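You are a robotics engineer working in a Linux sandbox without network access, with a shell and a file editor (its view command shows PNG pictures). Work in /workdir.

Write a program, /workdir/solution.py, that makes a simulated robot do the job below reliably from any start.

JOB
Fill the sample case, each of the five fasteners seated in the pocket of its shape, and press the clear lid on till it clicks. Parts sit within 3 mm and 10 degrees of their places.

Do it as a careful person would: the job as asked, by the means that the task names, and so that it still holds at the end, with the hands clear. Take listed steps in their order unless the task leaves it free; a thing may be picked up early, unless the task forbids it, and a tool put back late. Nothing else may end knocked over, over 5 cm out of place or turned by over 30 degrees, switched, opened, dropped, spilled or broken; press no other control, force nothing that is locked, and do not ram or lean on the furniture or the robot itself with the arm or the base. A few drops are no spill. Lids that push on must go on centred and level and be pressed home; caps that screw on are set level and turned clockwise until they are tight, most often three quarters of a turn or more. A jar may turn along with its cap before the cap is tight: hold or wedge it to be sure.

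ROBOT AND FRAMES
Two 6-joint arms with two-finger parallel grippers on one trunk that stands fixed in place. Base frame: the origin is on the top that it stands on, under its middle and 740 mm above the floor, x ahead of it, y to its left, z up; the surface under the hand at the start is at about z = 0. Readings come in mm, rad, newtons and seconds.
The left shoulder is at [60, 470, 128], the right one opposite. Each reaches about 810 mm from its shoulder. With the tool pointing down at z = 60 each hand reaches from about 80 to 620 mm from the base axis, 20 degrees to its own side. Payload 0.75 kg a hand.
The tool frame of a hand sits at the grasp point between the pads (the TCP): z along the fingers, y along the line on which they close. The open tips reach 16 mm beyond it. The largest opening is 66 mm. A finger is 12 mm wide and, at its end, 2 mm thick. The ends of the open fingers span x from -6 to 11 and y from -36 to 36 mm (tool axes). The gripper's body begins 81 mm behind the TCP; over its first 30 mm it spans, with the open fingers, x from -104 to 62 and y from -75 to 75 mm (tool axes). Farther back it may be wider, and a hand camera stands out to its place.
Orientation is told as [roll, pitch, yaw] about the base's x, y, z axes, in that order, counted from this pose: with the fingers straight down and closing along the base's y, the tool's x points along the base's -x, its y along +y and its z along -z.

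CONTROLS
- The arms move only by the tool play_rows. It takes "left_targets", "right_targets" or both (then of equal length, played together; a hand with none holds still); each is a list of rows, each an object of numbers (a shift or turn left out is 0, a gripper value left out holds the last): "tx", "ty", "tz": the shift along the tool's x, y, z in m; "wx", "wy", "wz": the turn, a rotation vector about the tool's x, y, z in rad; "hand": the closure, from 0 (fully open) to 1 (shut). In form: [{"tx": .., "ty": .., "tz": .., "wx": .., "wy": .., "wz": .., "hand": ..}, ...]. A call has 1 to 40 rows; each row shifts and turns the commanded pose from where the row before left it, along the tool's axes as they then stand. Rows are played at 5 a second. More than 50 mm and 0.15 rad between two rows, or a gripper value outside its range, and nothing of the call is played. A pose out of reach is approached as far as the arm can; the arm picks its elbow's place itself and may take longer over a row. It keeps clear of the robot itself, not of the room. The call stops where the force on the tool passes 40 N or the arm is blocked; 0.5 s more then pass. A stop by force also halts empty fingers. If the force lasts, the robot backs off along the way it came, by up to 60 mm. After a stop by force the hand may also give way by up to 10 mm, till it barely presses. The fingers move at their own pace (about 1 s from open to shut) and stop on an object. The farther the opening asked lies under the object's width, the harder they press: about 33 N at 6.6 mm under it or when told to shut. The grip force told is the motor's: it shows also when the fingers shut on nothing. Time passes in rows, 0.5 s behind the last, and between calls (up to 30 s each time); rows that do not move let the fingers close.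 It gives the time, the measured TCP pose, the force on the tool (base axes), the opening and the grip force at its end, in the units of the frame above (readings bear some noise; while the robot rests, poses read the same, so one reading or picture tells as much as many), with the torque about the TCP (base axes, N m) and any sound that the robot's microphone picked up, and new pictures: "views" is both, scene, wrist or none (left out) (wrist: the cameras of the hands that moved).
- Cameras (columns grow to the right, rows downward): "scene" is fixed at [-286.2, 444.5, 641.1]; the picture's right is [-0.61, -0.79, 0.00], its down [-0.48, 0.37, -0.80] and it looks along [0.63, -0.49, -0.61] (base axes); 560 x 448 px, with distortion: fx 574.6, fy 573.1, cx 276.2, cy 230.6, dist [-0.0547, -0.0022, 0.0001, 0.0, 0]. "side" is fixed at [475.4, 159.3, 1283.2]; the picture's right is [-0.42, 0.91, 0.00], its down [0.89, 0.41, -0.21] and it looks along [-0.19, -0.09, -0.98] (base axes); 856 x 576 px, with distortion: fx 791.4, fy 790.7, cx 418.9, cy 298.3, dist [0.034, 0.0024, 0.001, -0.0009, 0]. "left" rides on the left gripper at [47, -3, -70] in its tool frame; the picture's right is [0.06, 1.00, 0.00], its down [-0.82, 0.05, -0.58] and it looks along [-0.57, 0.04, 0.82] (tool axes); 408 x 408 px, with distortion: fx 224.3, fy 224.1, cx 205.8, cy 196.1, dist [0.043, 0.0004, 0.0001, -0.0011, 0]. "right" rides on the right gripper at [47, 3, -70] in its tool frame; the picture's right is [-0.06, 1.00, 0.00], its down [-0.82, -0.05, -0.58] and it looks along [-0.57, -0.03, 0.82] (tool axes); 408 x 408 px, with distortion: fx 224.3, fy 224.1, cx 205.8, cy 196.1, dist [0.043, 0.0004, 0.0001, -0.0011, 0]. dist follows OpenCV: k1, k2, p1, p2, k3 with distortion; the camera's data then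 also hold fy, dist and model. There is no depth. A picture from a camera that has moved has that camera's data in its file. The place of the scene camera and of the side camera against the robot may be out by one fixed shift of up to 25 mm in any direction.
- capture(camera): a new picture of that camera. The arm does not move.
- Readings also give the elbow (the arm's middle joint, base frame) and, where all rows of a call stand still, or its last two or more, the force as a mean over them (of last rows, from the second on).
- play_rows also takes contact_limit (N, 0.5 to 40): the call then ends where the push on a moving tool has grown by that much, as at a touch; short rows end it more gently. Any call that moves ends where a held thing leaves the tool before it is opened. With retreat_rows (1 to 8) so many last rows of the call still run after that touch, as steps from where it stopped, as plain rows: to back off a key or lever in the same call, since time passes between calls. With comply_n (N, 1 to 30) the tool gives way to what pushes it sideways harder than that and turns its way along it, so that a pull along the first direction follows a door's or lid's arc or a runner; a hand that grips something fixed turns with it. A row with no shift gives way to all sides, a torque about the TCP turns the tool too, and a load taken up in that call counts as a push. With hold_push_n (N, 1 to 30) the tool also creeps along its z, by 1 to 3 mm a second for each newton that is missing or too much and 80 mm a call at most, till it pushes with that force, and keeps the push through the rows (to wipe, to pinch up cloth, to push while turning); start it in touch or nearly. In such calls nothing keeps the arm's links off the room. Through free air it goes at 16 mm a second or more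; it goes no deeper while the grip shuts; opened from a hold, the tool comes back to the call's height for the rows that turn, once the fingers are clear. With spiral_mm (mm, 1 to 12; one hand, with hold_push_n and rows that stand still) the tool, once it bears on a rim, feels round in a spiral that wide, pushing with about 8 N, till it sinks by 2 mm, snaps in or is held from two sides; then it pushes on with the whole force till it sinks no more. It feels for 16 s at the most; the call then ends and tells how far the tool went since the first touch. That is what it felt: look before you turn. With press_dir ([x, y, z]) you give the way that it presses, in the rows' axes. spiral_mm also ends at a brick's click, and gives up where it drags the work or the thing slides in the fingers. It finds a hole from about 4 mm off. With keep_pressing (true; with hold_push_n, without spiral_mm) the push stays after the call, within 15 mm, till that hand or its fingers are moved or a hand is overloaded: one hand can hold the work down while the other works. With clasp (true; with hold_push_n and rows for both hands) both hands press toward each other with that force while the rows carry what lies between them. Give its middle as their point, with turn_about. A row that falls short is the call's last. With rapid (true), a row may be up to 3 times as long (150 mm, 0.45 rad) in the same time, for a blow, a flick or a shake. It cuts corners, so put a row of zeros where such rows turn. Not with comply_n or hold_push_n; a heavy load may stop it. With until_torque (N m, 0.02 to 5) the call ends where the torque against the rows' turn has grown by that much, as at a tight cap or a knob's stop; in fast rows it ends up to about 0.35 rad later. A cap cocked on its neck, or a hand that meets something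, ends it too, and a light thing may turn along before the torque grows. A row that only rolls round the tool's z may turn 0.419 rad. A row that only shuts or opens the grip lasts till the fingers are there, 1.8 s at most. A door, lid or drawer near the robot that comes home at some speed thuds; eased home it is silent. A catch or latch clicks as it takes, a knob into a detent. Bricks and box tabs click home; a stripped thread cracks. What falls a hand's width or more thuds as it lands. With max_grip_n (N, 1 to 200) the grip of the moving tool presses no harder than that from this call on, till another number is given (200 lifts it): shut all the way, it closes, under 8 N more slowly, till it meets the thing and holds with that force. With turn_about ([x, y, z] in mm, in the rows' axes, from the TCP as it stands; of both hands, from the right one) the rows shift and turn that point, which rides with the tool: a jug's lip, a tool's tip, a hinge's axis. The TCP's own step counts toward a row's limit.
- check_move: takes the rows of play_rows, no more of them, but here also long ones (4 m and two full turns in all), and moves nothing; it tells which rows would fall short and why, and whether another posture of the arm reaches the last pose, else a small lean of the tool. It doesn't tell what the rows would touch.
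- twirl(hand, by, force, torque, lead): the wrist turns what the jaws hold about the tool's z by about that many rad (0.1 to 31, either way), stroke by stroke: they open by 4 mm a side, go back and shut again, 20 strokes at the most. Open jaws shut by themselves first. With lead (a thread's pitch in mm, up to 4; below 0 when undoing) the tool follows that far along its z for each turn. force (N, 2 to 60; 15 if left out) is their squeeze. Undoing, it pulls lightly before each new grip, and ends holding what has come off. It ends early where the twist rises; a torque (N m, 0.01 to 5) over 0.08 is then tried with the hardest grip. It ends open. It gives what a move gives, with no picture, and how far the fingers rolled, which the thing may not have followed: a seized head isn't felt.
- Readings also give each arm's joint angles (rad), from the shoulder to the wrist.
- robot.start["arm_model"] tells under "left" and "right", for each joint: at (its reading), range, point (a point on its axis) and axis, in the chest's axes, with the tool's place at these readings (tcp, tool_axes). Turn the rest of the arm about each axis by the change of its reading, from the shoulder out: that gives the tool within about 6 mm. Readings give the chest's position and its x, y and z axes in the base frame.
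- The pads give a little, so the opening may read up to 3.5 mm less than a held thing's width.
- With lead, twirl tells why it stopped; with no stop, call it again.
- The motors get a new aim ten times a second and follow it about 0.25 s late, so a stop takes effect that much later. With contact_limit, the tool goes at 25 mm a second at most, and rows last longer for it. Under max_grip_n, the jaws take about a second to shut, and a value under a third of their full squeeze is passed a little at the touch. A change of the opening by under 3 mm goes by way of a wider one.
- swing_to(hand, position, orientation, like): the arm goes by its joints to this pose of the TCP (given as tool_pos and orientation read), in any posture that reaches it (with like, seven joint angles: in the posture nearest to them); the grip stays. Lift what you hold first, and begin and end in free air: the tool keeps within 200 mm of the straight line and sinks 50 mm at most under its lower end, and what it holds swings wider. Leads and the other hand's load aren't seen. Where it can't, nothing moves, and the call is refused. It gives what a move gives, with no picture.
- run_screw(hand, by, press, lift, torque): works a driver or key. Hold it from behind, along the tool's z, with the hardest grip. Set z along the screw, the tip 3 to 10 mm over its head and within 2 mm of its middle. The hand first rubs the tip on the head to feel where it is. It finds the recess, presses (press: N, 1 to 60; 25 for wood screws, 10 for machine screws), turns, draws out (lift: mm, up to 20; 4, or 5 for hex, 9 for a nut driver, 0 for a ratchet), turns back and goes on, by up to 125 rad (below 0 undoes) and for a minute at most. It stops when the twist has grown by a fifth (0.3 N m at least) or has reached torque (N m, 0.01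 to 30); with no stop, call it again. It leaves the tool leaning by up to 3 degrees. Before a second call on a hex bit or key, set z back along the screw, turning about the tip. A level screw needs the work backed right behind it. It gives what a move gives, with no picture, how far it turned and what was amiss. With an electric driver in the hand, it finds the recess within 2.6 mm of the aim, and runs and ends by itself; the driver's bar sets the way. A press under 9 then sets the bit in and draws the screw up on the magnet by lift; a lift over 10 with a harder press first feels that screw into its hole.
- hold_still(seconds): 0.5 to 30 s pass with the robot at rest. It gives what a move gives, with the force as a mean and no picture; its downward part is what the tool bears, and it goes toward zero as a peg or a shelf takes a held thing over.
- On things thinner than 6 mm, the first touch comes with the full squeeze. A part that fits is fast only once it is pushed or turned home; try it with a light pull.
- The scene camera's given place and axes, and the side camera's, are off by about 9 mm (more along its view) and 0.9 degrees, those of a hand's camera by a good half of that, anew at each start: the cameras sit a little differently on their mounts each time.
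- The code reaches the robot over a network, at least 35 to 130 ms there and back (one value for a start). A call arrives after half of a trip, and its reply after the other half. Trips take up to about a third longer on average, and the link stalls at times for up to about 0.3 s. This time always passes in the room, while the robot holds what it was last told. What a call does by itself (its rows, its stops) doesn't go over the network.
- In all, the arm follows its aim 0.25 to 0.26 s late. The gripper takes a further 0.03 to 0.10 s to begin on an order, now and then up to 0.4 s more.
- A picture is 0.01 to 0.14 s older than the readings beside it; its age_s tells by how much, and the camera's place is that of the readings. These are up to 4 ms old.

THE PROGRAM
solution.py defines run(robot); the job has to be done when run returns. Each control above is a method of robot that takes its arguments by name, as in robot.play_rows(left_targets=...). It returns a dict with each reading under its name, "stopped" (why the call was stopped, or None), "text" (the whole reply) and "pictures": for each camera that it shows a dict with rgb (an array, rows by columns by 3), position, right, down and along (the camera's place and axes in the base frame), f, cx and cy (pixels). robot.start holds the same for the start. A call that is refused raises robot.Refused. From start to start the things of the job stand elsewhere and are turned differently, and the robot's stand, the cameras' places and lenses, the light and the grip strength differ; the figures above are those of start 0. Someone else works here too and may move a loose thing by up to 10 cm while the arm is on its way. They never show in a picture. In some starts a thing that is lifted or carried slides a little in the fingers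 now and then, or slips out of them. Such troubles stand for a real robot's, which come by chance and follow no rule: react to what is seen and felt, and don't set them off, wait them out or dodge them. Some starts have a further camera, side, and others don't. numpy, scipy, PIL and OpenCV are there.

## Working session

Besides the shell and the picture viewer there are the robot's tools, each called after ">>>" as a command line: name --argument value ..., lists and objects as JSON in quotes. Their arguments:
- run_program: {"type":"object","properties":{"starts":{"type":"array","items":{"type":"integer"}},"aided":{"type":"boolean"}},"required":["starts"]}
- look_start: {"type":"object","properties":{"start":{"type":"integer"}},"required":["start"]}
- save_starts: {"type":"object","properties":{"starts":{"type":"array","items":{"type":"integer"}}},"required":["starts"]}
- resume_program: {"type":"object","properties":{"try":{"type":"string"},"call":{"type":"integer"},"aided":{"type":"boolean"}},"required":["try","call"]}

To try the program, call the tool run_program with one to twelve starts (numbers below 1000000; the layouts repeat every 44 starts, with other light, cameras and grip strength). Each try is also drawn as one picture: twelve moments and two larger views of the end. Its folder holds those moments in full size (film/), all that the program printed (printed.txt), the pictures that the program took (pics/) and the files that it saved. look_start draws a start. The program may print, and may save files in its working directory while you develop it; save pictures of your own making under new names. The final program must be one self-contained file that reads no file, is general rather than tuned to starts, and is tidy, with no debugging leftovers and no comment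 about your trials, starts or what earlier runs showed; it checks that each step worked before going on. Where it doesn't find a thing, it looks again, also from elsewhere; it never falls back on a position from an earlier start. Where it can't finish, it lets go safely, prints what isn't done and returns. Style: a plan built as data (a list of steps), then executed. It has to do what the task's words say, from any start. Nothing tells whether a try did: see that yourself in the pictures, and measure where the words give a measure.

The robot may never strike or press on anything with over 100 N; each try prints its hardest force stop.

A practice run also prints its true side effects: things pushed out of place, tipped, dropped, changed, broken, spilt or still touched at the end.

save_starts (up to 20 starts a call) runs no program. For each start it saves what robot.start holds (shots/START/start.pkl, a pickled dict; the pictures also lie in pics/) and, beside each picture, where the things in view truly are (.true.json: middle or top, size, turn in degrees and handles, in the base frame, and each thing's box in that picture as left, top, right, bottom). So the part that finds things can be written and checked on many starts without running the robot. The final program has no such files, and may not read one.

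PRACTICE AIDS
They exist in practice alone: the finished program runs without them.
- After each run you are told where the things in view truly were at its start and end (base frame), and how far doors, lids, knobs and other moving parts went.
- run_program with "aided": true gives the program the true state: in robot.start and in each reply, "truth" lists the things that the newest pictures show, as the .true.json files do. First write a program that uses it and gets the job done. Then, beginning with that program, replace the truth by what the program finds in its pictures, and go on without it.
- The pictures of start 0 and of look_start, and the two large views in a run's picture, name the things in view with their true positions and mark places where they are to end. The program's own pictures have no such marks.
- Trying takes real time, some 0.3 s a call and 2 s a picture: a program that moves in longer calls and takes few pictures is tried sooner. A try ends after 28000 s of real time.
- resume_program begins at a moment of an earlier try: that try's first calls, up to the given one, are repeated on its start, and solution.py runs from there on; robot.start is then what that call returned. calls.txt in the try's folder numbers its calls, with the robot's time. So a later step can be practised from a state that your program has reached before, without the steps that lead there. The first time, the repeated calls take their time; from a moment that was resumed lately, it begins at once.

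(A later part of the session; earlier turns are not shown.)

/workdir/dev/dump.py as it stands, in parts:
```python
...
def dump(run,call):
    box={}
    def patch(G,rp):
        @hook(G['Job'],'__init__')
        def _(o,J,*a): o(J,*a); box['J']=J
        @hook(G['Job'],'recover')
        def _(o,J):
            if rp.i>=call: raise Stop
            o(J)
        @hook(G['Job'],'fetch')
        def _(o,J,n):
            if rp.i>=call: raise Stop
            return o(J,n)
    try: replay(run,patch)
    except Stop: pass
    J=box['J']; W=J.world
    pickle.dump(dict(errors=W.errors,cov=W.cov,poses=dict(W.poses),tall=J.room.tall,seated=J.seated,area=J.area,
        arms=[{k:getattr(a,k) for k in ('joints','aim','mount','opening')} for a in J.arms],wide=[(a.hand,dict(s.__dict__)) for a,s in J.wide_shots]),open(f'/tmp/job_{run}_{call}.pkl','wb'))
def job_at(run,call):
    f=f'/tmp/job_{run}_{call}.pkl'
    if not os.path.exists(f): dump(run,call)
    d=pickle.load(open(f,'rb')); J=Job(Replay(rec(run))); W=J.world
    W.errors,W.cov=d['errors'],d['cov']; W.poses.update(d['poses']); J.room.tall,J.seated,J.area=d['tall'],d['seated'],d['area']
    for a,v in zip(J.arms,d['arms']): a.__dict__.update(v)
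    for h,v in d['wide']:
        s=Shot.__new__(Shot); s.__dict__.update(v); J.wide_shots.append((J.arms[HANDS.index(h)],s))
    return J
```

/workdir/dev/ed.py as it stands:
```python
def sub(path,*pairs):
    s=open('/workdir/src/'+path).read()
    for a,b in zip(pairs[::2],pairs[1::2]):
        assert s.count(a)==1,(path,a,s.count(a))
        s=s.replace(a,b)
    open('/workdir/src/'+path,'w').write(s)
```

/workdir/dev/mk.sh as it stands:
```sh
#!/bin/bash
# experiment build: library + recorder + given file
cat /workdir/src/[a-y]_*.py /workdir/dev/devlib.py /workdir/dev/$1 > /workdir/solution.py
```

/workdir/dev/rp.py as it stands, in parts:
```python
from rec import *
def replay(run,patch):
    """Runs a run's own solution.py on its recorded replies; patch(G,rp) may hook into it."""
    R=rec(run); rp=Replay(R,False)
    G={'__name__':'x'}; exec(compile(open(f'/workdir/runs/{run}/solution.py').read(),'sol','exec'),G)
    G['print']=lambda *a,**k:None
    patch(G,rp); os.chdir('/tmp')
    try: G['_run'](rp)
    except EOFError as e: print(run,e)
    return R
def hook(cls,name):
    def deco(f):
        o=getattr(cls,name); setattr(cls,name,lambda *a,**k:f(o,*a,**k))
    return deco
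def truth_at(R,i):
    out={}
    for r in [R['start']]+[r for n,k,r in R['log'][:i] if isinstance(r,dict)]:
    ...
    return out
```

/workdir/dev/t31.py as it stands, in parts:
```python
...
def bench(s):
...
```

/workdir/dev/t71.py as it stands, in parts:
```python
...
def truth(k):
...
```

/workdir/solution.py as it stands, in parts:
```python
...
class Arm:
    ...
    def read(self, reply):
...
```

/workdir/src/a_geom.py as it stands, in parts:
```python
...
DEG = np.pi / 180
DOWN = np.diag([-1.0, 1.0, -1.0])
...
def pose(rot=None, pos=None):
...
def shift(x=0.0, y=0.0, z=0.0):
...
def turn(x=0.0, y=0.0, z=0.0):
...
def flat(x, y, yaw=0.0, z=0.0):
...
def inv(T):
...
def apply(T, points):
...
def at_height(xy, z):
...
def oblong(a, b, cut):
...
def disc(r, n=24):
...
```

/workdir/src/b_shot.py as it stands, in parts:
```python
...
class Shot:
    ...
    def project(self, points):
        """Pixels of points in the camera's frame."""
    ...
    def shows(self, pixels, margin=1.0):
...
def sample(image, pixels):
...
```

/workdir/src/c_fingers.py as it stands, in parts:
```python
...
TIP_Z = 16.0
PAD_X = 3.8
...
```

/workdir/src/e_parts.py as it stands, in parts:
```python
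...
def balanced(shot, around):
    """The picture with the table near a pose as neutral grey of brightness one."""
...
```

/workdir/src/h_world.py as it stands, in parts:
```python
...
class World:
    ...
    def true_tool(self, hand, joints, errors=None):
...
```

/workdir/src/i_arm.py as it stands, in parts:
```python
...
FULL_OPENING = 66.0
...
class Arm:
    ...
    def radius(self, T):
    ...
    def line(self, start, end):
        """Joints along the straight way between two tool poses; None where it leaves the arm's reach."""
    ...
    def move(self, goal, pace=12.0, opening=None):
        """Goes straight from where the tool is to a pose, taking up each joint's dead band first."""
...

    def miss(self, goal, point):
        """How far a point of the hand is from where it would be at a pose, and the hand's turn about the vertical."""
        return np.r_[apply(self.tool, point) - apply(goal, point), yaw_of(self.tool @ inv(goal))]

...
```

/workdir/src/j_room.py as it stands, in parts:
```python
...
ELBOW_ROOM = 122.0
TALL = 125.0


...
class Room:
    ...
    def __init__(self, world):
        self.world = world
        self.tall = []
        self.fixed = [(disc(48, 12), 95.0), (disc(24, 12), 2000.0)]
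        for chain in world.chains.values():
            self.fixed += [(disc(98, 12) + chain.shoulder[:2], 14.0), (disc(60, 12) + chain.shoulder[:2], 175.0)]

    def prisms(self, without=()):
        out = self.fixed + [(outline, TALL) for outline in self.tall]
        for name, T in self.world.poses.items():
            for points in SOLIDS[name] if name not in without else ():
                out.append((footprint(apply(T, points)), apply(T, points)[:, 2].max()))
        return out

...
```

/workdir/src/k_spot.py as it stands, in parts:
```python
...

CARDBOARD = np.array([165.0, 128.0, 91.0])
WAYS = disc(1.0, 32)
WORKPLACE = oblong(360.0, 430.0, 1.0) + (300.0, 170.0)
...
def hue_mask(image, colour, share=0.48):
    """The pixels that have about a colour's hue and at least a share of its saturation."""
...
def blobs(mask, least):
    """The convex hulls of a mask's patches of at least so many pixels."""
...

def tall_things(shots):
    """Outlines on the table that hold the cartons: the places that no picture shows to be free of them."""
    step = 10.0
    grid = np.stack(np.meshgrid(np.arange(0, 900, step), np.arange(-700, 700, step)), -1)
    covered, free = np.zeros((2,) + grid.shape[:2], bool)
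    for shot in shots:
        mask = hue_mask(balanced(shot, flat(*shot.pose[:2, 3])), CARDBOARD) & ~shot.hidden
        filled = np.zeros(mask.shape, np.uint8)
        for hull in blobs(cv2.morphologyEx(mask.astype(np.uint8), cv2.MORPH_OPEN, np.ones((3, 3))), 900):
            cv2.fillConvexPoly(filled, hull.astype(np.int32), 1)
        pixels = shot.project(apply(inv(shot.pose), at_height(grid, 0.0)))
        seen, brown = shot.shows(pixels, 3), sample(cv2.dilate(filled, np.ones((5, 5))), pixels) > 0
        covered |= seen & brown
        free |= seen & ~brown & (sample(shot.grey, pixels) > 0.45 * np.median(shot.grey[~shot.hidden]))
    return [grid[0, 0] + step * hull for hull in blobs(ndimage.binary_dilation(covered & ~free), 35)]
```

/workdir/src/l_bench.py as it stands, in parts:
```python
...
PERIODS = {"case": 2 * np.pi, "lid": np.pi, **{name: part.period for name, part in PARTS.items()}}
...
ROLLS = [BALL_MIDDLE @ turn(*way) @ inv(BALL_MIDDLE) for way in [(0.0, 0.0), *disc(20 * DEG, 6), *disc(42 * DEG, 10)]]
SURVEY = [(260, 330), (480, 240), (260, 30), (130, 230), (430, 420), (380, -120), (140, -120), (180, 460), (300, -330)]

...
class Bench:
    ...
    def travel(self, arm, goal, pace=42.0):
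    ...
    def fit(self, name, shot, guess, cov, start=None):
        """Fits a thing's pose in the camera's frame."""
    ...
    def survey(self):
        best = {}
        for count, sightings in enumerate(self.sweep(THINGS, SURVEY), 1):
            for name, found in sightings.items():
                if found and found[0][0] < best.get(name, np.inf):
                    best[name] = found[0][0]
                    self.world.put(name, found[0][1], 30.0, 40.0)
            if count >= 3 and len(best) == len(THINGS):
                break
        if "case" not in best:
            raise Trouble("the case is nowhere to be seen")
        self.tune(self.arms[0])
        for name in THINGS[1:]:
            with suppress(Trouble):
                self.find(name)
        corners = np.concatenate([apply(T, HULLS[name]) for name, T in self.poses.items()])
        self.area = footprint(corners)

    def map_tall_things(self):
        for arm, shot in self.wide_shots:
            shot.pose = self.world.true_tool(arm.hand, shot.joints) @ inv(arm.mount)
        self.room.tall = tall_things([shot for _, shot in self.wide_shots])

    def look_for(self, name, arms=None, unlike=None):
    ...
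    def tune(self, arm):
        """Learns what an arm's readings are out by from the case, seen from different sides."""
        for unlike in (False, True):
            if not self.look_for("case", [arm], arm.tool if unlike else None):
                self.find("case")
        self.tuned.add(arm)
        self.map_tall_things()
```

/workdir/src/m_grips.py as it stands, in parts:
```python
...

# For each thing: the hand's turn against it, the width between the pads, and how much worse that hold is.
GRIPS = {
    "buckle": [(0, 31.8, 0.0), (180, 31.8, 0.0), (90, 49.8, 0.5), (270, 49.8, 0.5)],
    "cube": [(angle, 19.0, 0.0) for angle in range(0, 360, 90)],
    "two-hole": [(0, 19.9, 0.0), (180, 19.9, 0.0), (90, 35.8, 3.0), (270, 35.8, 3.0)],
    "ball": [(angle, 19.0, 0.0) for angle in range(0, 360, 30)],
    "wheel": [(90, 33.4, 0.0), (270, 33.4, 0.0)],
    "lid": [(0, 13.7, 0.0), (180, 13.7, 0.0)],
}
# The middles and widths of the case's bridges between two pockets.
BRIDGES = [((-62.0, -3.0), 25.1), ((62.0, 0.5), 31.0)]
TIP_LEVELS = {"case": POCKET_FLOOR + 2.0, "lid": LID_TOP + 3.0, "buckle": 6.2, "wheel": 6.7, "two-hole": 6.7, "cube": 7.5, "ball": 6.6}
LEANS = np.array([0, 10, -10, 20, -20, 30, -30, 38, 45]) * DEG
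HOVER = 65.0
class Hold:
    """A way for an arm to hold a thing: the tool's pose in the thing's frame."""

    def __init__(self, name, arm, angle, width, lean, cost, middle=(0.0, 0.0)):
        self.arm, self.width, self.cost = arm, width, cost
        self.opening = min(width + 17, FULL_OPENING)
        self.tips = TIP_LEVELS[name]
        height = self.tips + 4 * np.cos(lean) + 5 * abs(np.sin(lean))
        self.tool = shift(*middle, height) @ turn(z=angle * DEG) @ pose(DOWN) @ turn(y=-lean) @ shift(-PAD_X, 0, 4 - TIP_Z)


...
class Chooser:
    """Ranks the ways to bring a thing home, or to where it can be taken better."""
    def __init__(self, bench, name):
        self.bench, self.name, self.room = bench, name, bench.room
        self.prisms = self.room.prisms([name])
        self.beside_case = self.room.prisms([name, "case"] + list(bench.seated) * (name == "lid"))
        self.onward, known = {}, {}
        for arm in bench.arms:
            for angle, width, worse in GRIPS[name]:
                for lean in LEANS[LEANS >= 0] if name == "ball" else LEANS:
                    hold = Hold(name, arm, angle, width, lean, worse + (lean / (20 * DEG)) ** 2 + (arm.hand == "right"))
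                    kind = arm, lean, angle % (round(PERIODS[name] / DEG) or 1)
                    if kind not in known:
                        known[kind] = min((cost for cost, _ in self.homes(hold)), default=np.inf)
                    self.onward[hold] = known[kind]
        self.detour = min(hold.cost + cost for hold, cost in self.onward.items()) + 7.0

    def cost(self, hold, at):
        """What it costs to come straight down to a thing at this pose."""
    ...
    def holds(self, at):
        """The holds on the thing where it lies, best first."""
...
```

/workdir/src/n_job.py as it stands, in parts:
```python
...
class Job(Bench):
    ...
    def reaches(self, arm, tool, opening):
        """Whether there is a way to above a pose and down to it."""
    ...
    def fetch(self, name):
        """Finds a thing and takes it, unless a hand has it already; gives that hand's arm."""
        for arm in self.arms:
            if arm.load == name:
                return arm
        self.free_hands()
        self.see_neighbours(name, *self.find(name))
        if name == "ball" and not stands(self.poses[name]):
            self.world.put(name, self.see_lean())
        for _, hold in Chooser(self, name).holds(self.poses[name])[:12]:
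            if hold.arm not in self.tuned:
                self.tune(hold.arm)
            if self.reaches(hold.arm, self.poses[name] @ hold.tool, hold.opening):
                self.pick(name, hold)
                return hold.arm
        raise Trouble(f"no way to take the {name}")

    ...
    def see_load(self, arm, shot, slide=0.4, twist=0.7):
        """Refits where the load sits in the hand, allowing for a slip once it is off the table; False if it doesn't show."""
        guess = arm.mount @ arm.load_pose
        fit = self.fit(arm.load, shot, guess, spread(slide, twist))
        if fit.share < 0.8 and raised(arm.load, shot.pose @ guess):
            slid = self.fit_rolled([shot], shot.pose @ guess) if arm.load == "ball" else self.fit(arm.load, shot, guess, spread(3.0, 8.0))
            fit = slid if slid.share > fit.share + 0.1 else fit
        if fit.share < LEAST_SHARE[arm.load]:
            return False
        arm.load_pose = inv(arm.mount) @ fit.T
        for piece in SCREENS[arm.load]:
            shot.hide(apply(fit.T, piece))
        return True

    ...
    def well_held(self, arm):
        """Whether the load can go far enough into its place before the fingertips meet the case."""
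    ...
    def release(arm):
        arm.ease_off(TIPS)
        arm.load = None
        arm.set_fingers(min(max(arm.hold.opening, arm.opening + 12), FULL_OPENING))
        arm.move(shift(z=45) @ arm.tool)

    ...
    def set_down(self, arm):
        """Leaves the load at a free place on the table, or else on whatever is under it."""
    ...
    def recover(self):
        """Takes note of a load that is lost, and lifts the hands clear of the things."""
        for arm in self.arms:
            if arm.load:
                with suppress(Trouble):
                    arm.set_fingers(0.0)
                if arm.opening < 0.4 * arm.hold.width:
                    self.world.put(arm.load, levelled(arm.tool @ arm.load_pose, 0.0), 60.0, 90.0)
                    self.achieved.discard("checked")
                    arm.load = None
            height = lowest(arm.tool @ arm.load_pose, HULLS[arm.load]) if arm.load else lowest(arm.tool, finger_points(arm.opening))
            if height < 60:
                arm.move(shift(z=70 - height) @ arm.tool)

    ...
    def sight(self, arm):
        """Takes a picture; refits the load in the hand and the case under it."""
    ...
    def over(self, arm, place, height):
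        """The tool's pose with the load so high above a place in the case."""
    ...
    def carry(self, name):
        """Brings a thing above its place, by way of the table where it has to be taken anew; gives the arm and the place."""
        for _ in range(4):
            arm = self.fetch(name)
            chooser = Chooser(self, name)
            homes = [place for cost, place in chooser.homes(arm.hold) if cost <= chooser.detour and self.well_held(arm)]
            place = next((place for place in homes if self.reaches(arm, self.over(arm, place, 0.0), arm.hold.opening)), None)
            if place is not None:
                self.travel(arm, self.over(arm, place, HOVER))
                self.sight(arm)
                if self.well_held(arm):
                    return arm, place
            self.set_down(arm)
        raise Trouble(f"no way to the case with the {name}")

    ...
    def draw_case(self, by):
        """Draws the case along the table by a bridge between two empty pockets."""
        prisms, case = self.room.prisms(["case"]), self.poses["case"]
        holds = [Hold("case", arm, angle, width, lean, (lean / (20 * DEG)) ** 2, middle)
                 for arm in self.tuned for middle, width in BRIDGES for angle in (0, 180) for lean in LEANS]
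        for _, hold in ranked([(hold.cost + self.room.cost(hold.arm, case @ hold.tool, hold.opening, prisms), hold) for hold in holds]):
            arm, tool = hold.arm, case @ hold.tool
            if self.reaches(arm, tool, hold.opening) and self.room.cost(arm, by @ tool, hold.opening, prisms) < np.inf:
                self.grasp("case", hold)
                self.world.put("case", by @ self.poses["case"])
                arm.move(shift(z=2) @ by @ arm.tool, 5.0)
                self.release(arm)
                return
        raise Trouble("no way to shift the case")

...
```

```bash
cd /workdir; python3 dev/t84.py | cut -c1-170 | tail -70; tail -32 runs/035_start41/exp.txt | cut -c1-200
```

```text
031_start11 7 
    buckle lean 20 tips [6.9, 7.3, 7.4, 7.3, 7.3] slid [-0.32 -1.19 -0.36  0.21 -0.01 -0.14]
031_start30 7 
    wheel lean 0 tips [7.4, 6.6, 6.4, 6.0, 6.0] slid [ 0.14 -0.17  0.89 -0.2   0.21 -0.06]
    wheel lean 10 tips [6.8, 6.3, 7.2, 7.3, 7.6] slid [ 0.07  0.18  0.42 -0.32  0.26 -0.3 ]
    two-hole lean 20 tips [5.4, 4.6, 4.2, 4.0, 3.9] slid [-0.05 -0.29  0.74  0.21  0.34  0.02]
032_start11 9 
    buckle lean 30 tips [5.1, 8.3, 8.3, 8.3, 8.4] slid [ 1.7   0.07 -3.51 -1.66 -3.82 -0.79]
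032_start12 6 
    buckle lean 30 tips [6.9, 9.4, 9.7, 9.8, 10.1] slid [ 0.16  1.01 -2.62 -0.35 -0.23  0.11]
032_start30 6 
    two-hole lean 20 tips [6.8, 7.3, 7.6, 7.9, 8.1] slid [ 0.22 -0.14 -0.43  0.05 -0.17 -0.02]
033_start23 6 
    lid lean 20 tips [37.3, 42.8, 42.9, 42.9, 42.6] slid [ 1.6  -0.7  -5.6  -0.7  -0.6   0.14]
033_start26 6 
    buckle lean 10 tips [6.2, 7.2, 8.1, 8.7, 9.1] slid [-0.68 -0.19 -0.95  0.22  0.5   0.08]
033_start29 7 
    buckle lean 30 tips [5.0, 5.8, 6.4, 6.7, 6.8] slid [-0.57 -0.32 -0.83 -0.12 -0.68 -0.01]
    wheel lean 0 tips [6.2, 7.1, 7.3, 7.6, 7.7] slid [ 0.05 -1.31 -0.91  0.45 -0.1  -0.12]
    cube lean 0 tips [6.5, 7.3, 7.5, 7.7, 7.8] slid [-1.52 -0.09 -0.9  -0.02 -0.78  0.13]
033_start34 4 
    buckle lean 0 tips [6.7, 7.8, 8.7, 9.2, 9.5] slid [-1.06  0.01 -1.11  0.13 -0.28  0.08]
034_start12 9 
    ball lean 0 tips [6.5, 5.4, 5.4, 5.3, 5.3] slid [-0.21  2.27 -1.33 14.21  0.99  1.21]
034_start32 8 
    ball lean 0 tips [6.4, 6.2, 6.2, 6.3, 6.3] slid [ 0.42 -1.27 -1.13 -7.18 -0.96  1.08]
035_start31 7 
    buckle lean 10 tips [4.7, 8.9, 8.8, 8.7, 8.1] slid [-1.5  -0.   -4.03  0.12  3.21  0.16]
    wheel lean 0 tips [6.1, 7.3, 7.7, 8.0, 8.2] slid [ 0.24 -1.56 -1.31  0.67 -0.06  0.13]
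035_start34 7 
    ball lean 0 tips [6.0, 4.0, 4.0, 4.0, 4.0] slid [-6.500e-01  1.800e+00 -5.000e-02  1.067e+01  5.930e+00  1.000e-02]
035_start35 7 
    two-hole lean 30 tips [4.0, 5.5, 5.6, 5.6, 5.5] slid [-0.93 -0.01 -1.55  0.08  0.54 -0.07]
    ball lean 0 tips [4.3, 2.2] slid [ -0.42  -2.22  -0.22 -13.29   1.72  -0.28]
035_start37 4 
    ball lean 38 tips [4.9, 4.8, 4.9, -0.3, -0.4, 4.3, 4.2, 4.4] slid [-0.12 -0.06  0.02  0.12 -0.07 -0.  ]
035_start41 5 
    ball lean 20 tips [6.7, 8.0, 9.1] slid [  1.77  -1.07  -1.78   5.03 -22.15  -1.15]
036_start12 8 
    ball lean 0 tips [6.8, 3.9, 6.8] slid [-0.12 -1.01  1.61 -6.66  1.02  0.02]
    ball lean 0 tips [6.1, 2.8, 6.1] slid [ -0.59  -3.8   -0.21 -23.85  -0.49   0.07]
    ball lean 0 tips [7.2, 5.2, 7.2] slid [-2.400e-01 -1.690e+00  1.300e-01 -1.021e+01 -3.000e-01  1.000e-02]
036_start32 8 
    ball lean 20 tips [5.7, 3.9, 5.7] slid [ -0.48  -1.6   -0.11 -10.67  -0.29  -1.62]
036_start34 8 
    ball lean 0 tips [7.1, 4.6, 7.1] slid [0.6  1.4  0.96 8.24 0.89 0.  ]
036_start35 7 
    ball lean 0 tips [5.7, 1.0, 5.7] slid [ 0.25 -1.6   2.41 -9.83  5.76 -1.04]
227   find cube (338,313,0,21°) (338,313,0,22°) calls 4 cube 0.53/36 cube 0.54/36 cube 0.33/22 cube 0.46/31 cube 1.00/65
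228   pick cube left (338,313,0,22°) lean 0 r 319 t=294
239     opening 17.7 tips 7.5 [-1.76 -0.11 -0.04 -0.21 -0.32  0.46] cube 1.00/81 cube 1.00/103 cube 1.00/71
242     sight  slid [-0.55  0.07 -0.33  0.03 -0.36 -0.06] F-2 tips 7.8 cube 0.95/69 case 0.97/74
244     sight [-2.48  1.46 25.17  0.07  0.01  0.21] [-2.31  1.32 24.62  0.03 -0.17  0.29] F4 tips 7.8 cube 0.99/72 case 0.99/80
249     sight [ 1.27  0.17 10.63 -0.17  0.33 -0.11] [ 1.31 -0.19 10.59 -0.26  0.09  0.00] F3 tips 7.9 cube 0.99/72 case 0.95/76
264     sight [-0.49 -0.59  1.20 -0.46  0.57 -0.40] [-0.41 -0.53  1.11 -0.41  0.53 -0.36] F5 tips 8.0 cube 1.00/32 case 0.94/61
272     seat cube True 1.00/47 [ 0.09 -0.14 -1.14]
276   find ball (525,-145,-0,-4°) (524,-145,-0,-6°) calls 4 ball 0.76/42 ball 0.77/43 ball 0.78/43 ball 0.78/43 ball 1.00/52
277   pick ball right (524,-145,-0,-6°) lean 20 r 567 t=352
287     opening 17.1 tips 6.7 [-0.08  0.03 -0.14 -0.25 -0.03 -0.00] ball 1.00/67 ball 1.00/91 ball 1.00/62
290     sight  slid [ 1.77 -1.07 -1.78  5.03 -22.15 -1.15] F-3 tips 8.0 ball 0.23/15 ball 0.64/48 ball 0.73/51 ball 0.66/47 ball 0.62/48 ball 0.75/53
292   ! ['stopped in row 1 (right hand): the held thing left the tool; the commanded pose is now the measured one'] [249.76 78.07 56.40] [ 6.80 17.10 -0.10]
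292     sight [ 3.38 -1.21 24.60  0.11 -0.25 -0.29] [ 1.92 -1.83 16.19 -0.13  0.27 -0.32] F-0 tips 9.1
292 >> seat the ball: stopped in row 1 (right hand): the held thing left the tool; the commanded pose is now the measured one
294 >> seat the ball: the pose is out of reach
294 >> seat the ball: the pose is out of reach
294 >> seat the ball: the pose is out of reach
294 >> seat the ball: the pose is out of reach
294 >> seat the ball: the pose is out of reach
294 >> seat the ball: the pose is out of reach
294 >> seat the ball: the pose is out of reach
294 >> take the hands clear: the pose is out of reach
294 >> take the hands clear: the pose is out of reach
294 >> take the hands clear: the pose is out of reach
294 >> take the hands clear: the pose is out of reach
294 >> take the hands clear: the pose is out of reach
294 >> take the hands clear: the pose is out of reach
294 >> take the hands clear: the pose is out of reach
294 >> take the hands clear: the pose is out of reach
294 >> Not done: seat the ball; check the filling; press the lid on; take the hands clear
294 cpu 25
```

```bash
cd /workdir; cp -r src bak/src_036; cat dev/rec.py | head -40; cat dev/ed.py; cd dev; cat > /tmp/ed1.py <<'E'
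from ed import sub
sub('k_spot.py',
'''def tall_things(shots):
    """Outlines on the table that hold the cartons: the places that no picture shows to be free of them."""
    step = 10.0
    grid = np.stack(np.meshgrid(np.arange(0, 900, step), np.arange(-700, 700, step)), -1)
    covered, free = np.zeros((2,) + grid.shape[:2], bool)
    for shot in shots:
        mask = hue_mask(balanced(shot, flat(*shot.pose[:2, 3])), CARDBOARD) & ~shot.hidden
        filled = np.zeros(mask.shape, np.uint8)
        for hull in blobs(cv2.morphologyEx(mask.astype(np.uint8), cv2.MORPH_OPEN, np.ones((3, 3))), 900):
            cv2.fillConvexPoly(filled, hull.astype(np.int32), 1)
        pixels = shot.project(apply(inv(shot.pose), at_height(grid, 0.0)))
        seen, brown = shot.shows(pixels, 3), sample(cv2.dilate(filled, np.ones((5, 5))), pixels) > 0
        covered |= seen & brown
        free |= seen & ~brown & (sample(shot.grey, pixels) > 0.45 * np.median(shot.grey[~shot.hidden]))
    return [grid[0, 0] + step * hull for hull in blobs(ndimage.binary_dilation(covered & ~free), 35)]
''',
'''# ---------------------------------------------------------------- what else stands on the table

CARDBOARD, TRAY_GREEN = np.array([165.0, 128.0, 91.0]), np.array([62.0, 140.0, 84.0])
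CARTON_TOP, CELL = 125.0, 10.0
CELLS = np.stack(np.meshgrid(np.arange(0, 900, CELL), np.arange(-700, 700, CELL)), -1)
# The scrap tray, and from its middle the dispenser beside it and the foot and ridge of the leaflet behind it.
TRAY_GROUP = [(oblong(70, 70, 8), 25.0), (disc(65, 12) + (-10, -200), 100.0),
              (oblong(97, 210, 1) + (270, -200), 130.0), (oblong(50, 210, 1) + (270, -200), 265.0)]


def coverage(shots, colour):
    """The table's cells that some picture shows behind a large patch of a colour, and those that some picture shows bare."""
    covered, bare = np.zeros((2,) + CELLS.shape[:2], bool)
    for shot in shots:
        mask = hue_mask(balanced(shot, flat(*shot.pose[:2, 3])), colour) & ~shot.hidden
        filled = np.zeros(mask.shape, np.uint8)
        for hull in blobs(cv2.morphologyEx(mask.astype(np.uint8), cv2.MORPH_OPEN, np.ones((3, 3))), 900):
            cv2.fillConvexPoly(filled, hull.astype(np.int32), 1)
        pixels = shot.project(apply(inv(shot.pose), at_height(CELLS, 0.0)))
        seen, behind = shot.shows(pixels, 3), sample(cv2.dilate(filled, np.ones((5, 5))), pixels) > 0
        covered |= seen & behind
        bare |= seen & ~behind & (sample(shot.grey, pixels) > 0.45 * np.median(shot.grey[~shot.hidden]))
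    return covered, bare


def cartons(shots):
    """Prisms that hold the cartons: they stand on the cells that no picture shows bare."""
    covered, bare = coverage(shots, CARDBOARD)
    return [(CELLS[0, 0] + CELL * hull, CARTON_TOP) for hull in blobs(ndimage.binary_dilation(covered & ~bare), 35)]


def tray_group(shots):
    """Prisms that hold the scrap tray and what stands by it, if the tray shows."""
    covered, bare = coverage(shots, TRAY_GREEN)
    likeness = ndimage.uniform_filter(covered.astype(float) - bare, 15, mode="constant")
    middle = CELLS[np.unravel_index(likeness.argmax(), likeness.shape)]
    return [(outline + middle, top) for outline, top in TRAY_GROUP] if likeness.max() > 0.05 else []
''',
'''CARDBOARD = np.array([165.0, 128.0, 91.0])
WAYS''','WAYS')
sub('j_room.py','TALL = 125.0\n','','        self.tall = []\n','        self.furniture = []\n',
'out = self.fixed + [(outline, TALL) for outline in self.tall]','out = self.fixed + self.furniture')
sub('l_bench.py','''    def map_tall_things(self):
        for arm, shot in self.wide_shots:
            shot.pose = self.world.true_tool(arm.hand, shot.joints) @ inv(arm.mount)
        self.room.tall = tall_things([shot for _, shot in self.wide_shots])
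''','''    def map_furniture(self):
        for arm, shot in self.wide_shots:
            shot.pose = self.world.true_tool(arm.hand, shot.joints) @ inv(arm.mount)
        shots = [shot for _, shot in self.wide_shots]
        self.room.furniture = cartons(shots) + tray_group(shots + [arm.first_shot for arm in self.arms])
''','self.map_tall_things()','self.map_furniture()')
E
python3 /tmp/ed1.py 2>&1 || (cp /tmp/ed1.py ./ed1.py; python3 ed1.py); ls /tmp/job_*.pkl
```

```text
from lib import *
exec(open('/workdir/dev/devlib.py').read())
def rec(run): return pickle.load(open(f'/workdir/runs/{run}/rec.pkl','rb'))
def pics(R):
    return [(i+1,h,p) for i,(n,kw,r) in enumerate(R['log']) if isinstance(r,dict) for h,p in (r.get('pictures') or {}).items()]
def bgr(p,g=.7): return (255*(p['rgb'][...,::-1]/255)**g).astype(np.uint8)
class Replay:
    """Feeds recorded replies back to a program; raises EOFError when the calls differ or run out."""
    class Refused(Exception): pass
    def __init__(s,R,strict=True): s.start=R['start']; s.log=R['log']; s.i=0; s.strict=strict
    def __getattr__(s,name):
        def call(**kw):
            if s.i>=len(s.log): raise EOFError('end')
            n,k,r=s.log[s.i]
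            if n!=name or (s.strict and set(k)!=set(kw)): raise EOFError(f'call {s.i+1}: {n} {list(k)} vs {name} {list(kw)}')
            s.i+=1
            if isinstance(r,str): raise s.Refused(r)
            return r
        return call
def aims(R,h):
    """(call, aims per row, joints after) by dead reckoning"""
    C=Chain(R['start'],h); T=tool_reading(R['start'],h); out=[]
    for i,(n,kw,r) in enumerate(R['log']):
        if n=='play_rows' and h+'_targets' in kw:
            qs=[]
            for row in kw[h+'_targets']:
                T=T@from_vector(np.array([row.get(k,0) for k in ('tx','ty','tz','wx','wy','wz')])*[1000,1000,1000,1,1,1]); qs.append(C.inverse(T))
            out.append((i+1,np.array(qs),C.inverse(tool_reading(r,h)),r))
            if r['stopped']: T=tool_reading(r,h)
    return C,out
def sub(path,*pairs):
    s=open('/workdir/src/'+path).read()
    for a,b in zip(pairs[::2],pairs[1::2]):
        assert s.count(a)==1,(path,a,s.count(a))
        s=s.replace(a,b)
    open('/workdir/src/'+path,'w').write(s)
Traceback (most recent call last):
  File "/tmp/ed1.py", line 1, in <module>
    from ed import sub
ModuleNotFoundError: No module named 'ed'
/tmp/job_032_start19_299.pkl
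```

```bash
cd /workdir/dev; grep -n "tray_group" ../src/*.py | head -3; sed -i 's/tall=J.room.tall/tall=getattr(J.room,"furniture",None) or [(o,125.) for o in J.room.tall]/; s/J.room.tall,J.seated/J.room.furniture,J.seated/' dump.py; rm /tmp/job_032*; cat > t90.py <<'E'
from dump import *
from t71 import truth
import sys
for run in sys.argv[1:]:
    k=int(run.split('start')[1]); J=job_at(run,0); t=[v for n,v in truth(k).items() if 'tray' in n][0]['centre'][:2]
    shots=[s for _,s in J.wide_shots]; out=[]
    for ss in (shots,[a.first_shot for a in J.arms],shots+[a.first_shot for a in J.arms]):
        g=tray_group(ss); c,b=coverage(ss,TRAY_GREEN)
        out.append((None if not g else (g[0][0].mean(0)-t).round().tolist(),int(c.sum()),round(float(ndimage.uniform_filter(c*1.-b,15).max()),2)))
    print(run,t,len(shots),out,flush=True)
E
(timeout 550 python3 t90.py 035_start31 035_start34 035_start35 035_start36 035_start37 035_start38 035_start41 035_start42 035_start43 &  timeout 550 python3 t90.py 034_start12 034_start17 034_start26 033_start23 033_start29 $(ls ../runs | grep -E '03[0-3]_start(20|25|39|40|18|9)$') ; wait)
```

```text
../src/k_spot.py:118:def tray_group(shots):
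../src/l_bench.py:205:        self.room.furniture = cartons(shots) + tray_group(shots + [arm.first_shot for arm in self.arms])
035_start31 [285.0, -230.0] 3 [(None, 0, 0.0), (None, 0, 0.0), (None, 0, 0.0)]
034_start12 [335.0, -280.0] 3 [(None, 0, 0.0), ([15.0, -20.0], 60, 0.26), ([-15.0, -20.0], 60, 0.13)]
035_start34 [335.0, -280.0] 3 [(None, 0, 0.0), ([-35.0, 0.0], 58, 0.2), ([-25.0, -10.0], 58, 0.09)]
034_start17 [335.0, -280.0] 6 [([-5.0, 20.0], 72, 0.28), ([5.0, 20.0], 56, 0.23), ([-5.0, 20.0], 128, 0.48)]
035_start35 [335.0, -280.0] 3 [(None, 0, 0.0), ([15.0, -20.0], 63, 0.27), (None, 63, 0.04)]
034_start26 [285.0, -280.0] 4 [(None, 0, 0.0), (None, 11, 0.05), (None, 11, 0.01)]
035_start36 [335.0, -280.0] 7 [([15.0, -10.0], 129, 0.49), ([15.0, -30.0], 106, 0.46), ([15.0, -10.0], 151, 0.5)]
033_start23 [335.0, -230.0] 3 [([-5.0, -50.0], 327, 1.0), (None, 11, 0.04), ([-5.0, -20.0], 327, 0.88)]
035_start37 [285.0, -280.0] 3 [([-15.0, -30.0], 305, 1.0), ([5.0, 10.0], 18, 0.08), ([-15.0, -20.0], 311, 0.97)]
033_start29 [335.0, -280.0] 4 [(None, 0, 0.0), ([5.0, 10.0], 177, 0.77), ([5.0, 10.0], 177, 0.77)]
031_start18 [285.0, -180.0] 3 [(None, 0, 0.0), (None, 0, 0.0), (None, 0, 0.0)]
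035_start38 [285.0, -230.0] 4 [(None, 0, 0.0), (None, 10, 0.04), (None, 10, 0.0)]
035_start41 [335.0, -280.0] 6 [([5.0, 0.0], 80, 0.33), ([-5.0, -10.0], 202, 0.84), ([-5.0, 0.0], 227, 0.88)]
031_start9 [285.0, -230.0] 4 [(None, 0, 0.0), (None, 0, 0.0), (None, 0, 0.0)]
035_start42 [335.0, -280.0] 3 [(None, 0, 0.0), ([-65.0, -20.0], 28, 0.08), ([-65.0, -20.0], 28, 0.08)]
032_start9 [285.0, -230.0] 4 [([55.0, -10.0], 133, 0.51), (None, 0, 0.0), ([45.0, 0.0], 133, 0.39)]
035_start43 [335.0, -280.0] 3 [(None, 0, 0.0), ([5.0, 0.0], 249, 0.99), ([5.0, 0.0], 249, 0.94)]
033_start20 [285.0, -180.0] 6 [([5.0, 10.0], 254, 0.83), (None, 0, 0.0), ([5.0, 10.0], 254, 0.83)]
033_start25 [235.0, -230.0] 7 [([-5.0, -30.0], 316, 1.0), (None, 0, 0.0), ([-5.0, -30.0], 316, 1.0)]
```

```bash
cd /workdir/dev; cat > t91.py <<'E'
from dump import *
from t71 import truth
rows=[]
for run in ['035_start35','035_start34','031_start18','032_start9','035_start42']:
    k=int(run.split('start')[1]); J=job_at(run,0); t=[v for n,v in truth(k).items() if 'tray' in n][0]['centre'][:2]
    row=[]
    for s in ([s for _,s in J.wide_shots]*2)[:4]+[J.arms[1].first_shot]:
        im=balanced(s,flat(*s.pose[:2,3])); m=hue_mask(im,TRAY_GREEN)
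        v=(s.rgb[...,::-1]).astype(np.uint8).copy(); c,_=cv2.findContours(m.astype(np.uint8),cv2.RETR_LIST,cv2.CHAIN_APPROX_NONE); cv2.drawContours(v,c,-1,(255,0,255),1)
        P=apply(inv(s.pose),at_height(oblong(70,70,1)+t,12.)); px=s.project(P); cv2.polylines(v,[px.astype(np.int32)],True,(0,255,255),1)
        g=(im[...,1]>1.35*im[...,0])&(im[...,1]>1.2*im[...,2])&(im[...,1]>.4)
        if g.sum()>800: print(run,(np.median(im[g],axis=0)*150).round(),g.sum())
        row.append(cv2.resize(v,(280,280),interpolation=cv2.INTER_AREA))
    rows.append(np.hstack(row))
cv2.imwrite('/workdir/view/a.png',np.vstack(rows))
E
python3 t91.py
```

```text
035_start35 [ 62. 121.  84.] 1110
035_start35 [ 71. 134.  94.] 4071
035_start34 [ 81. 157. 109.] 862
035_start34 [ 79. 147. 104.] 3446
031_start18 [ 62. 123.  85.] 1292
032_start9 [ 60. 118.  81.] 1185
035_start42 [ 86. 137. 104.] 3345
```

View /workdir/view/a.png

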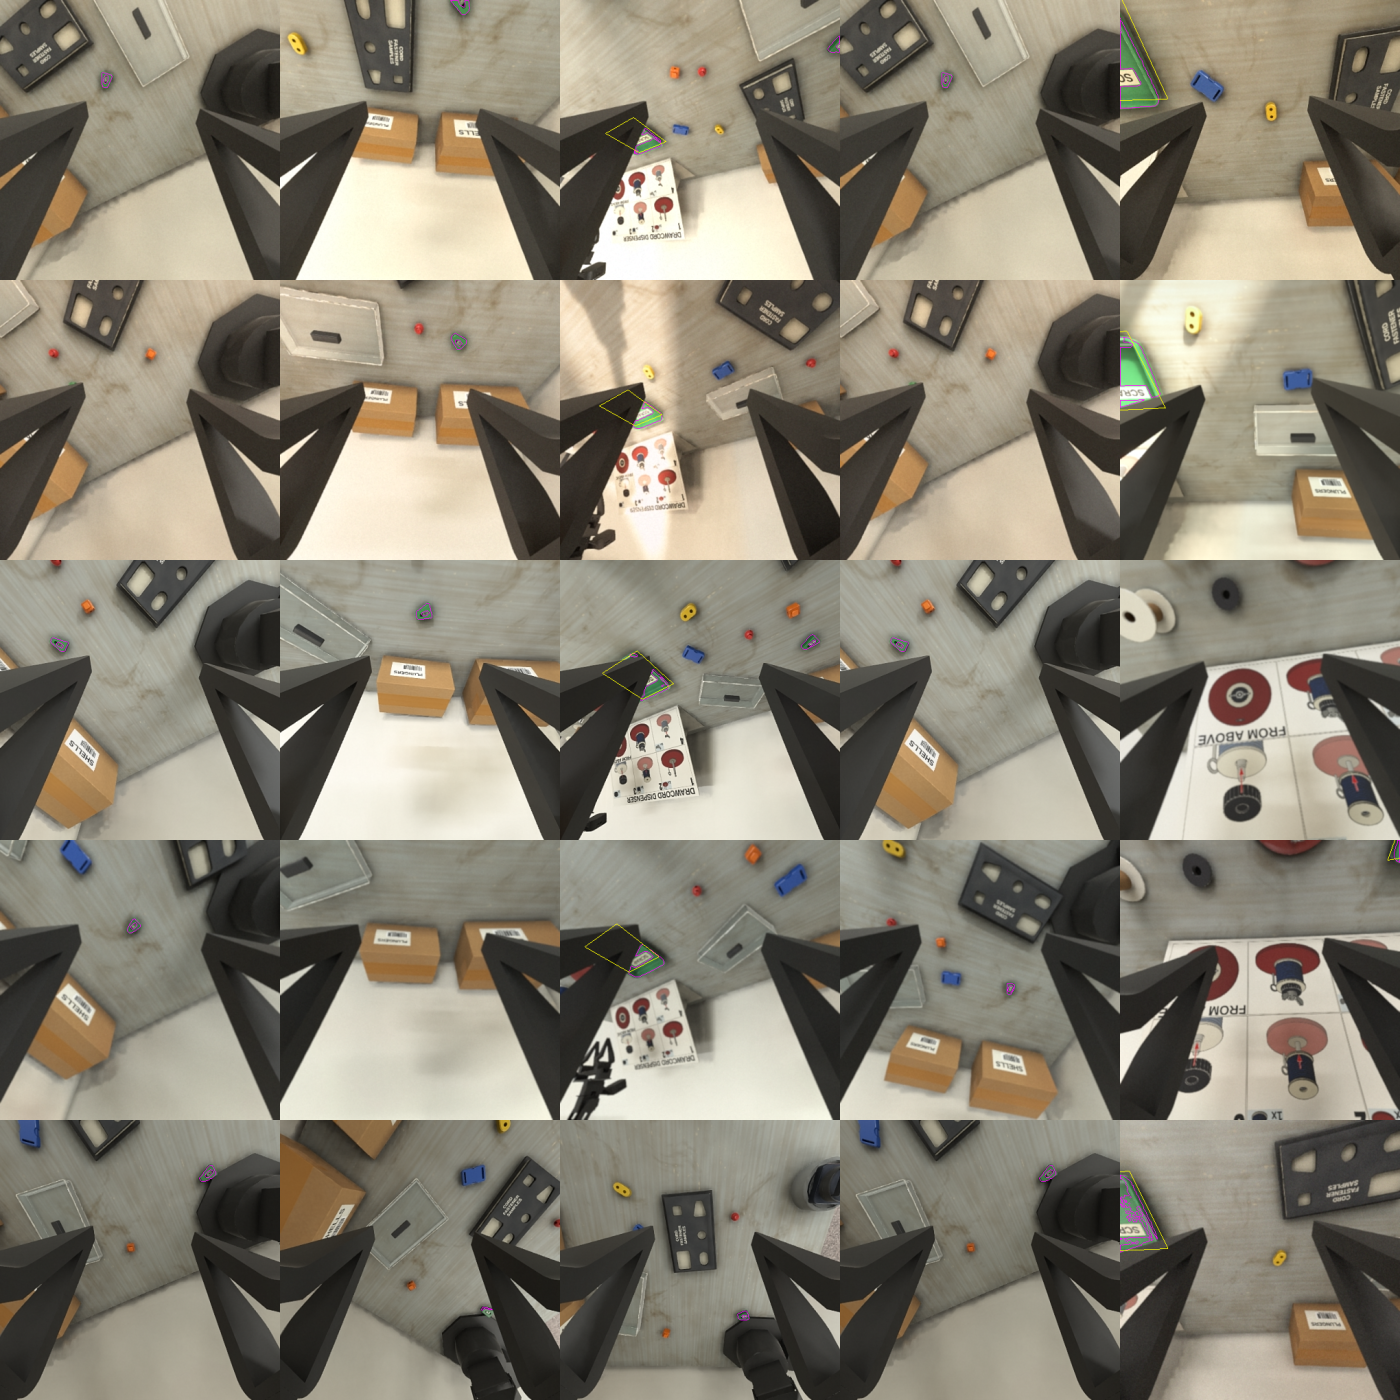

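```bash
cd /workdir/dev; cat > ed1.py <<'E'
from ed import sub
sub('k_spot.py','np.array([62.0, 140.0, 84.0])','np.array([68.0, 128.0, 88.0])',
'def coverage(shots, colour):\n    """The table\'s cells that some picture shows behind a large patch of a colour, and those that some picture shows bare."""',
'def coverage(shots, colour, least):\n    """The table\'s cells that some picture shows behind a patch of a colour, and those that some picture shows bare."""',
'np.ones((3, 3))), 900):','np.ones((3, 3))), least):','coverage(shots, CARDBOARD)','coverage(shots, CARDBOARD, 900)','coverage(shots, TRAY_GREEN)','coverage(shots, TRAY_GREEN, 100)')
sub('l_bench.py','SURVEY = [(260, 330), (480, 240), (260, 30), (130, 230), (430, 420), (380, -120),','SURVEY = [(260, 330), (480, 240), (260, 30), (340, -120), (130, 230), (430, 420),',
'count >= 3','count >= 4')
sub('m_grips.py','''# For each thing: the hand's turn against it, the width between the pads, and how much worse that hold is.
GRIPS = {
    "buckle": [(0, 31.8, 0.0), (180, 31.8, 0.0), (90, 49.8, 0.5), (270, 49.8, 0.5)],
    "cube": [(angle, 19.0, 0.0) for angle in range(0, 360, 90)],
    "two-hole": [(0, 19.9, 0.0), (180, 19.9, 0.0), (90, 35.8, 3.0), (270, 35.8, 3.0)],
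    "ball": [(angle, 19.0, 0.0) for angle in range(0, 360, 30)],
    "wheel": [(90, 33.4, 0.0), (270, 33.4, 0.0)],
    "lid": [(0, 13.7, 0.0), (180, 13.7, 0.0)],
}
# The middles and widths of the case's bridges between two pockets.
BRIDGES = [((-62.0, -3.0), 25.1), ((62.0, 0.5), 31.0)]
''','''# The hand's turn against a thing in degrees, the width between the pads, how much worse that grip is, and where its middle is.
Grip = namedtuple("Grip", "angle width worse middle", defaults=(0.0, (0.0, 0.0)))
GRIPS = {
    "buckle": [Grip(0, 31.8), Grip(90, 49.8, 0.5)],
    "cube": [Grip(0, 19.0), Grip(90, 19.0)],
    "two-hole": [Grip(0, 19.9), Grip(90, 35.8, 3.0)],
    "ball": [Grip(angle, 19.0) for angle in range(0, 180, 30)],
    "wheel": [Grip(90, 33.4), Grip(0, 27.2, 6.0, (-12.5, 0.0))],
    "lid": [Grip(0, 13.7)],
    "case": [Grip(0, 25.1, 0.0, (-62.0, -3.0)), Grip(0, 31.0, 0.0, (62.0, 0.5))],
}
''','"ball": 6.6}','"ball": 5.8}',
'''    def __init__(self, name, arm, angle, width, lean, cost, middle=(0.0, 0.0)):
        self.arm, self.width, self.cost = arm, width, cost
        self.opening = min(width + 17, FULL_OPENING)
        self.tips = TIP_LEVELS[name]
        height = self.tips + 4 * np.cos(lean) + 5 * abs(np.sin(lean))
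        self.tool = shift(*middle, height) @ turn(z=angle * DEG) @ pose(DOWN) @ turn(y=-lean) @ shift(-PAD_X, 0, 4 - TIP_Z)
''','''    def __init__(self, name, arm, grip, angle, lean):
        self.arm, self.width, self.tips = arm, grip.width, TIP_LEVELS[name]
        self.opening = min(grip.width + 17, FULL_OPENING)
        self.cost = grip.worse + (lean / (20 * DEG)) ** 2 + (arm.hand == "right")
        self.kind = arm, lean, angle % (round(PERIODS[name] / DEG) or 1)
        height = self.tips + 4 * np.cos(lean) + 5 * abs(np.sin(lean))
        self.tool = shift(*grip.middle, height) @ turn(z=angle * DEG) @ pose(DOWN) @ turn(y=-lean) @ shift(-PAD_X, 0, 4 - TIP_Z)


def all_holds(name, arms):
    leans = LEANS[LEANS >= 0] if name == "ball" else LEANS
    return [Hold(name, arm, grip, grip.angle + flip, lean) for arm in arms for grip in GRIPS[name] for flip in (0, 180) for lean in leans]
''','''        for arm in bench.arms:
            for angle, width, worse in GRIPS[name]:
                for lean in LEANS[LEANS >= 0] if name == "ball" else LEANS:
                    hold = Hold(name, arm, angle, width, lean, worse + (lean / (20 * DEG)) ** 2 + (arm.hand == "right"))
                    kind = arm, lean, angle % (round(PERIODS[name] / DEG) or 1)
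                    if kind not in known:
                        known[kind] = min((cost for cost, _ in self.homes(hold)), default=np.inf)
                    self.onward[hold] = known[kind]
''','''        for hold in all_holds(name, bench.arms):
            if hold.kind not in known:
                known[hold.kind] = min((cost for cost, _ in self.homes(hold)), default=np.inf)
            self.onward[hold] = known[hold.kind]
''')
sub('i_arm.py','''    def miss(self, goal, point):''','''    def lift(self, by):
        """Goes straight up or, at the end of the arm's reach, up by the shoulder alone."""
        goal = shift(z=by) @ self.tool
        if self.line(self.tool, goal) is None:
            self.step(np.r_[0, -by / self.radius(goal), 0, 0, 0, 0], 1 + int(by / 12))
        else:
            self.move(goal)

    def miss(self, goal, point):''')
sub('n_job.py','holds(self.poses[name])[:12]','holds(self.poses[name])[:40]',
'arm.move(shift(z=45) @ arm.tool)','arm.lift(45.0)','arm.move(shift(z=70 - height) @ arm.tool)','arm.lift(70 - height)',
'''        arm.load_pose = inv(arm.mount) @ fit.T
''','''        arm.load_pose = inv(arm.mount) @ fit.T
        arm.hold.tool = inv(arm.load_pose)
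''',
'''        for _ in range(4):
            arm = self.fetch(name)
            chooser = Chooser(self, name)
            homes = [place for cost, place in chooser.homes(arm.hold) if cost <= chooser.detour and self.well_held(arm)]
            place = next((place for place in homes if self.reaches(arm, self.over(arm, place, 0.0), arm.hold.opening)), None)
            if place is not None:
                self.travel(arm, self.over(arm, place, HOVER))
                self.sight(arm)
                if self.well_held(arm):
                    return arm, place
            self.set_down(arm)
''','''        for _ in range(5):
            arm = self.fetch(name)
            chooser = Chooser(self, name)
            homes = [place for cost, place in chooser.homes(arm.hold) if cost <= chooser.detour + 1 and self.well_held(arm)]
            place = next((place for place in homes if self.reaches(arm, self.over(arm, place, 0.0), arm.hold.opening)), None)
            if place is None:
                self.set_down(arm)
                continue
            self.travel(arm, self.over(arm, place, HOVER))
            self.sight(arm)
            if self.well_held(arm) and chooser.cost(arm.hold, self.poses["case"] @ place) <= chooser.detour + 3:
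                return arm, place
''',
'''        holds = [Hold("case", arm, angle, width, lean, (lean / (20 * DEG)) ** 2, middle)
                 for arm in self.tuned for middle, width in BRIDGES for angle in (0, 180) for lean in LEANS]
''','''        holds = all_holds("case", self.tuned)
''')
E
python3 ed1.py; cat lib.py | head -20; sed -i 's/coverage(ss,TRAY_GREEN)/coverage(ss,TRAY_GREEN,100)/' t90.py; timeout 500 python3 t90.py 035_start31 035_start34 035_start35 035_start38 035_start42 034_start12 034_start26 031_start18 031_start9 032_start9
```

```text
import sys, glob, pickle, os
sys.path.insert(0,'/workdir/dev')
from common import load
from mont import mont
for _f in sorted(glob.glob('/workdir/src/[a-y]_*.py')): exec(compile(open(_f).read(),_f,'exec'))
np.set_printoptions(precision=2,suppress=True,linewidth=170)
def tool_of(r,h): return pose(Rotation.from_euler('xyz',r[h+'_orientation']).as_matrix()@DOWN,r[h+'_tool_pos'])
def true_pose(t): return flat(t['centre'][0],t['centre'][1],t['yaw']*DEG)
def draw(sh,pts,scale=3,gamma=.7,cols=((0,0,255),(0,255,0),(255,255,0),(255,0,255))):
    im=cv2.resize((255*(sh.rgb[...,::-1]/255)**gamma).astype(np.uint8),None,fx=scale,fy=scale,interpolation=cv2.INTER_CUBIC)
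    for u,c in zip(pts,cols):
        for q in u: cv2.circle(im,tuple(int(v) for v in np.rint(np.clip(q,-50,2000)*scale+(scale-1)/2)),1,c,-1)
    return im
def mount_of(start,h):
    sh=Shot(start['pictures'][h]); G=inv(sh.pose)@tool_of(start,h)
    return calibrate_mount([(sh,start[h+'_opening'])],G).T
def wshot(r,h,M):
    sh=Shot(r['pictures'][h]); sh.pose=tool_of(r,h)@inv(M); sh.hidden=finger_mask(sh,M,r[h+'_opening']); return sh
035_start31 [285.0, -230.0] 3 [([15.0, 0.0], 57, 0.14), (None, 0, 0.0), ([5.0, 0.0], 57, 0.1)]
035_start34 [335.0, -280.0] 3 [([45.0, -10.0], 144, 0.48), ([-5.0, 0.0], 85, 0.23), ([45.0, -10.0], 190, 0.46)]
035_start35 [335.0, -280.0] 3 [([25.0, -20.0], 129, 0.43), ([15.0, -20.0], 77, 0.28), ([25.0, -20.0], 145, 0.45)]
035_start38 [285.0, -230.0] 4 [([-5.0, -10.0], 46, 0.11), (None, 18, 0.04), ([-5.0, -10.0], 57, 0.14)]
035_start42 [335.0, -280.0] 3 [(None, 21, 0.0), ([-5.0, -10.0], 72, 0.28), ([-5.0, -10.0], 93, 0.28)]
034_start12 [335.0, -280.0] 3 [([25.0, -10.0], 75, 0.23), ([15.0, -20.0], 74, 0.26), ([15.0, -20.0], 103, 0.3)]
034_start26 [285.0, -280.0] 4 [([35.0, -20.0], 68, 0.22), ([-5.0, -10.0], 26, 0.05), ([-5.0, -10.0], 89, 0.11)]
031_start18 [285.0, -180.0] 3 [([25.0, -20.0], 97, 0.31), (None, 15, 0.0), ([25.0, -20.0], 99, 0.31)]
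031_start9 [285.0, -230.0] 4 [([45.0, 0.0], 146, 0.52), (None, 12, 0.0), ([45.0, 0.0], 158, 0.43)]
032_start9 [285.0, -230.0] 4 [([55.0, -10.0], 158, 0.53), (None, 12, 0.0), ([55.0, 0.0], 170, 0.42)]
```

```bash
cd /workdir; bash dev/mk.sh log.py; python3 -c "import ast;ast.parse(open('solution.py').read())"; cat dev/devlib.py
```

```text
import pickle, time
class Rec:
    """Records every call and reply (pictures without pixels) for offline replay."""
    def __init__(s,robot):
        s.robot=robot; s.start=robot.start; s.Refused=robot.Refused; s.log=[]; s.notes=[]; s.last=robot.start; s.truth={}
        s.note_truth(robot.start)
    def note_truth(s,r):
        for t in r.get('truth') or []: s.truth[t['name']]=t
    def __getattr__(s,name):
        def call(**kw):
            try: r=getattr(s.robot,name)(**kw)
            except s.Refused as e:
                s.log.append((name,kw,str(e))); raise
            s.log.append((name,kw,dict(r))); s.note_truth(r)
            if 'time' in r: s.last=r
            return r
        return call
    def save(s):
        pickle.dump(dict(start=dict(s.start),log=s.log,notes=s.notes),open('rec.pkl','wb'))
TN={'sample case':'case','two-hole stopper':'two-hole','ball stopper':'ball','wheel stopper':'wheel','strap buckle':'buckle','cube stopper':'cube','case lid':'lid'}
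def vs_truth(rec,poses):
    out=[]
    for k,t in rec.truth.items():
        n=TN.get(k)
        if n:
            if n not in poses: out.append(n+':none'); continue
            T=poses[n]; out.append('%s:(%.0f,%.0f,%.0f°)'%(n,T[0,3]-t['centre'][0],T[1,3]-t['centre'][1],wrap(yaw_of(T)-t['yaw']*DEG,PERIODS[n] or .01)/DEG))
    return ' '.join(sorted(out))
```

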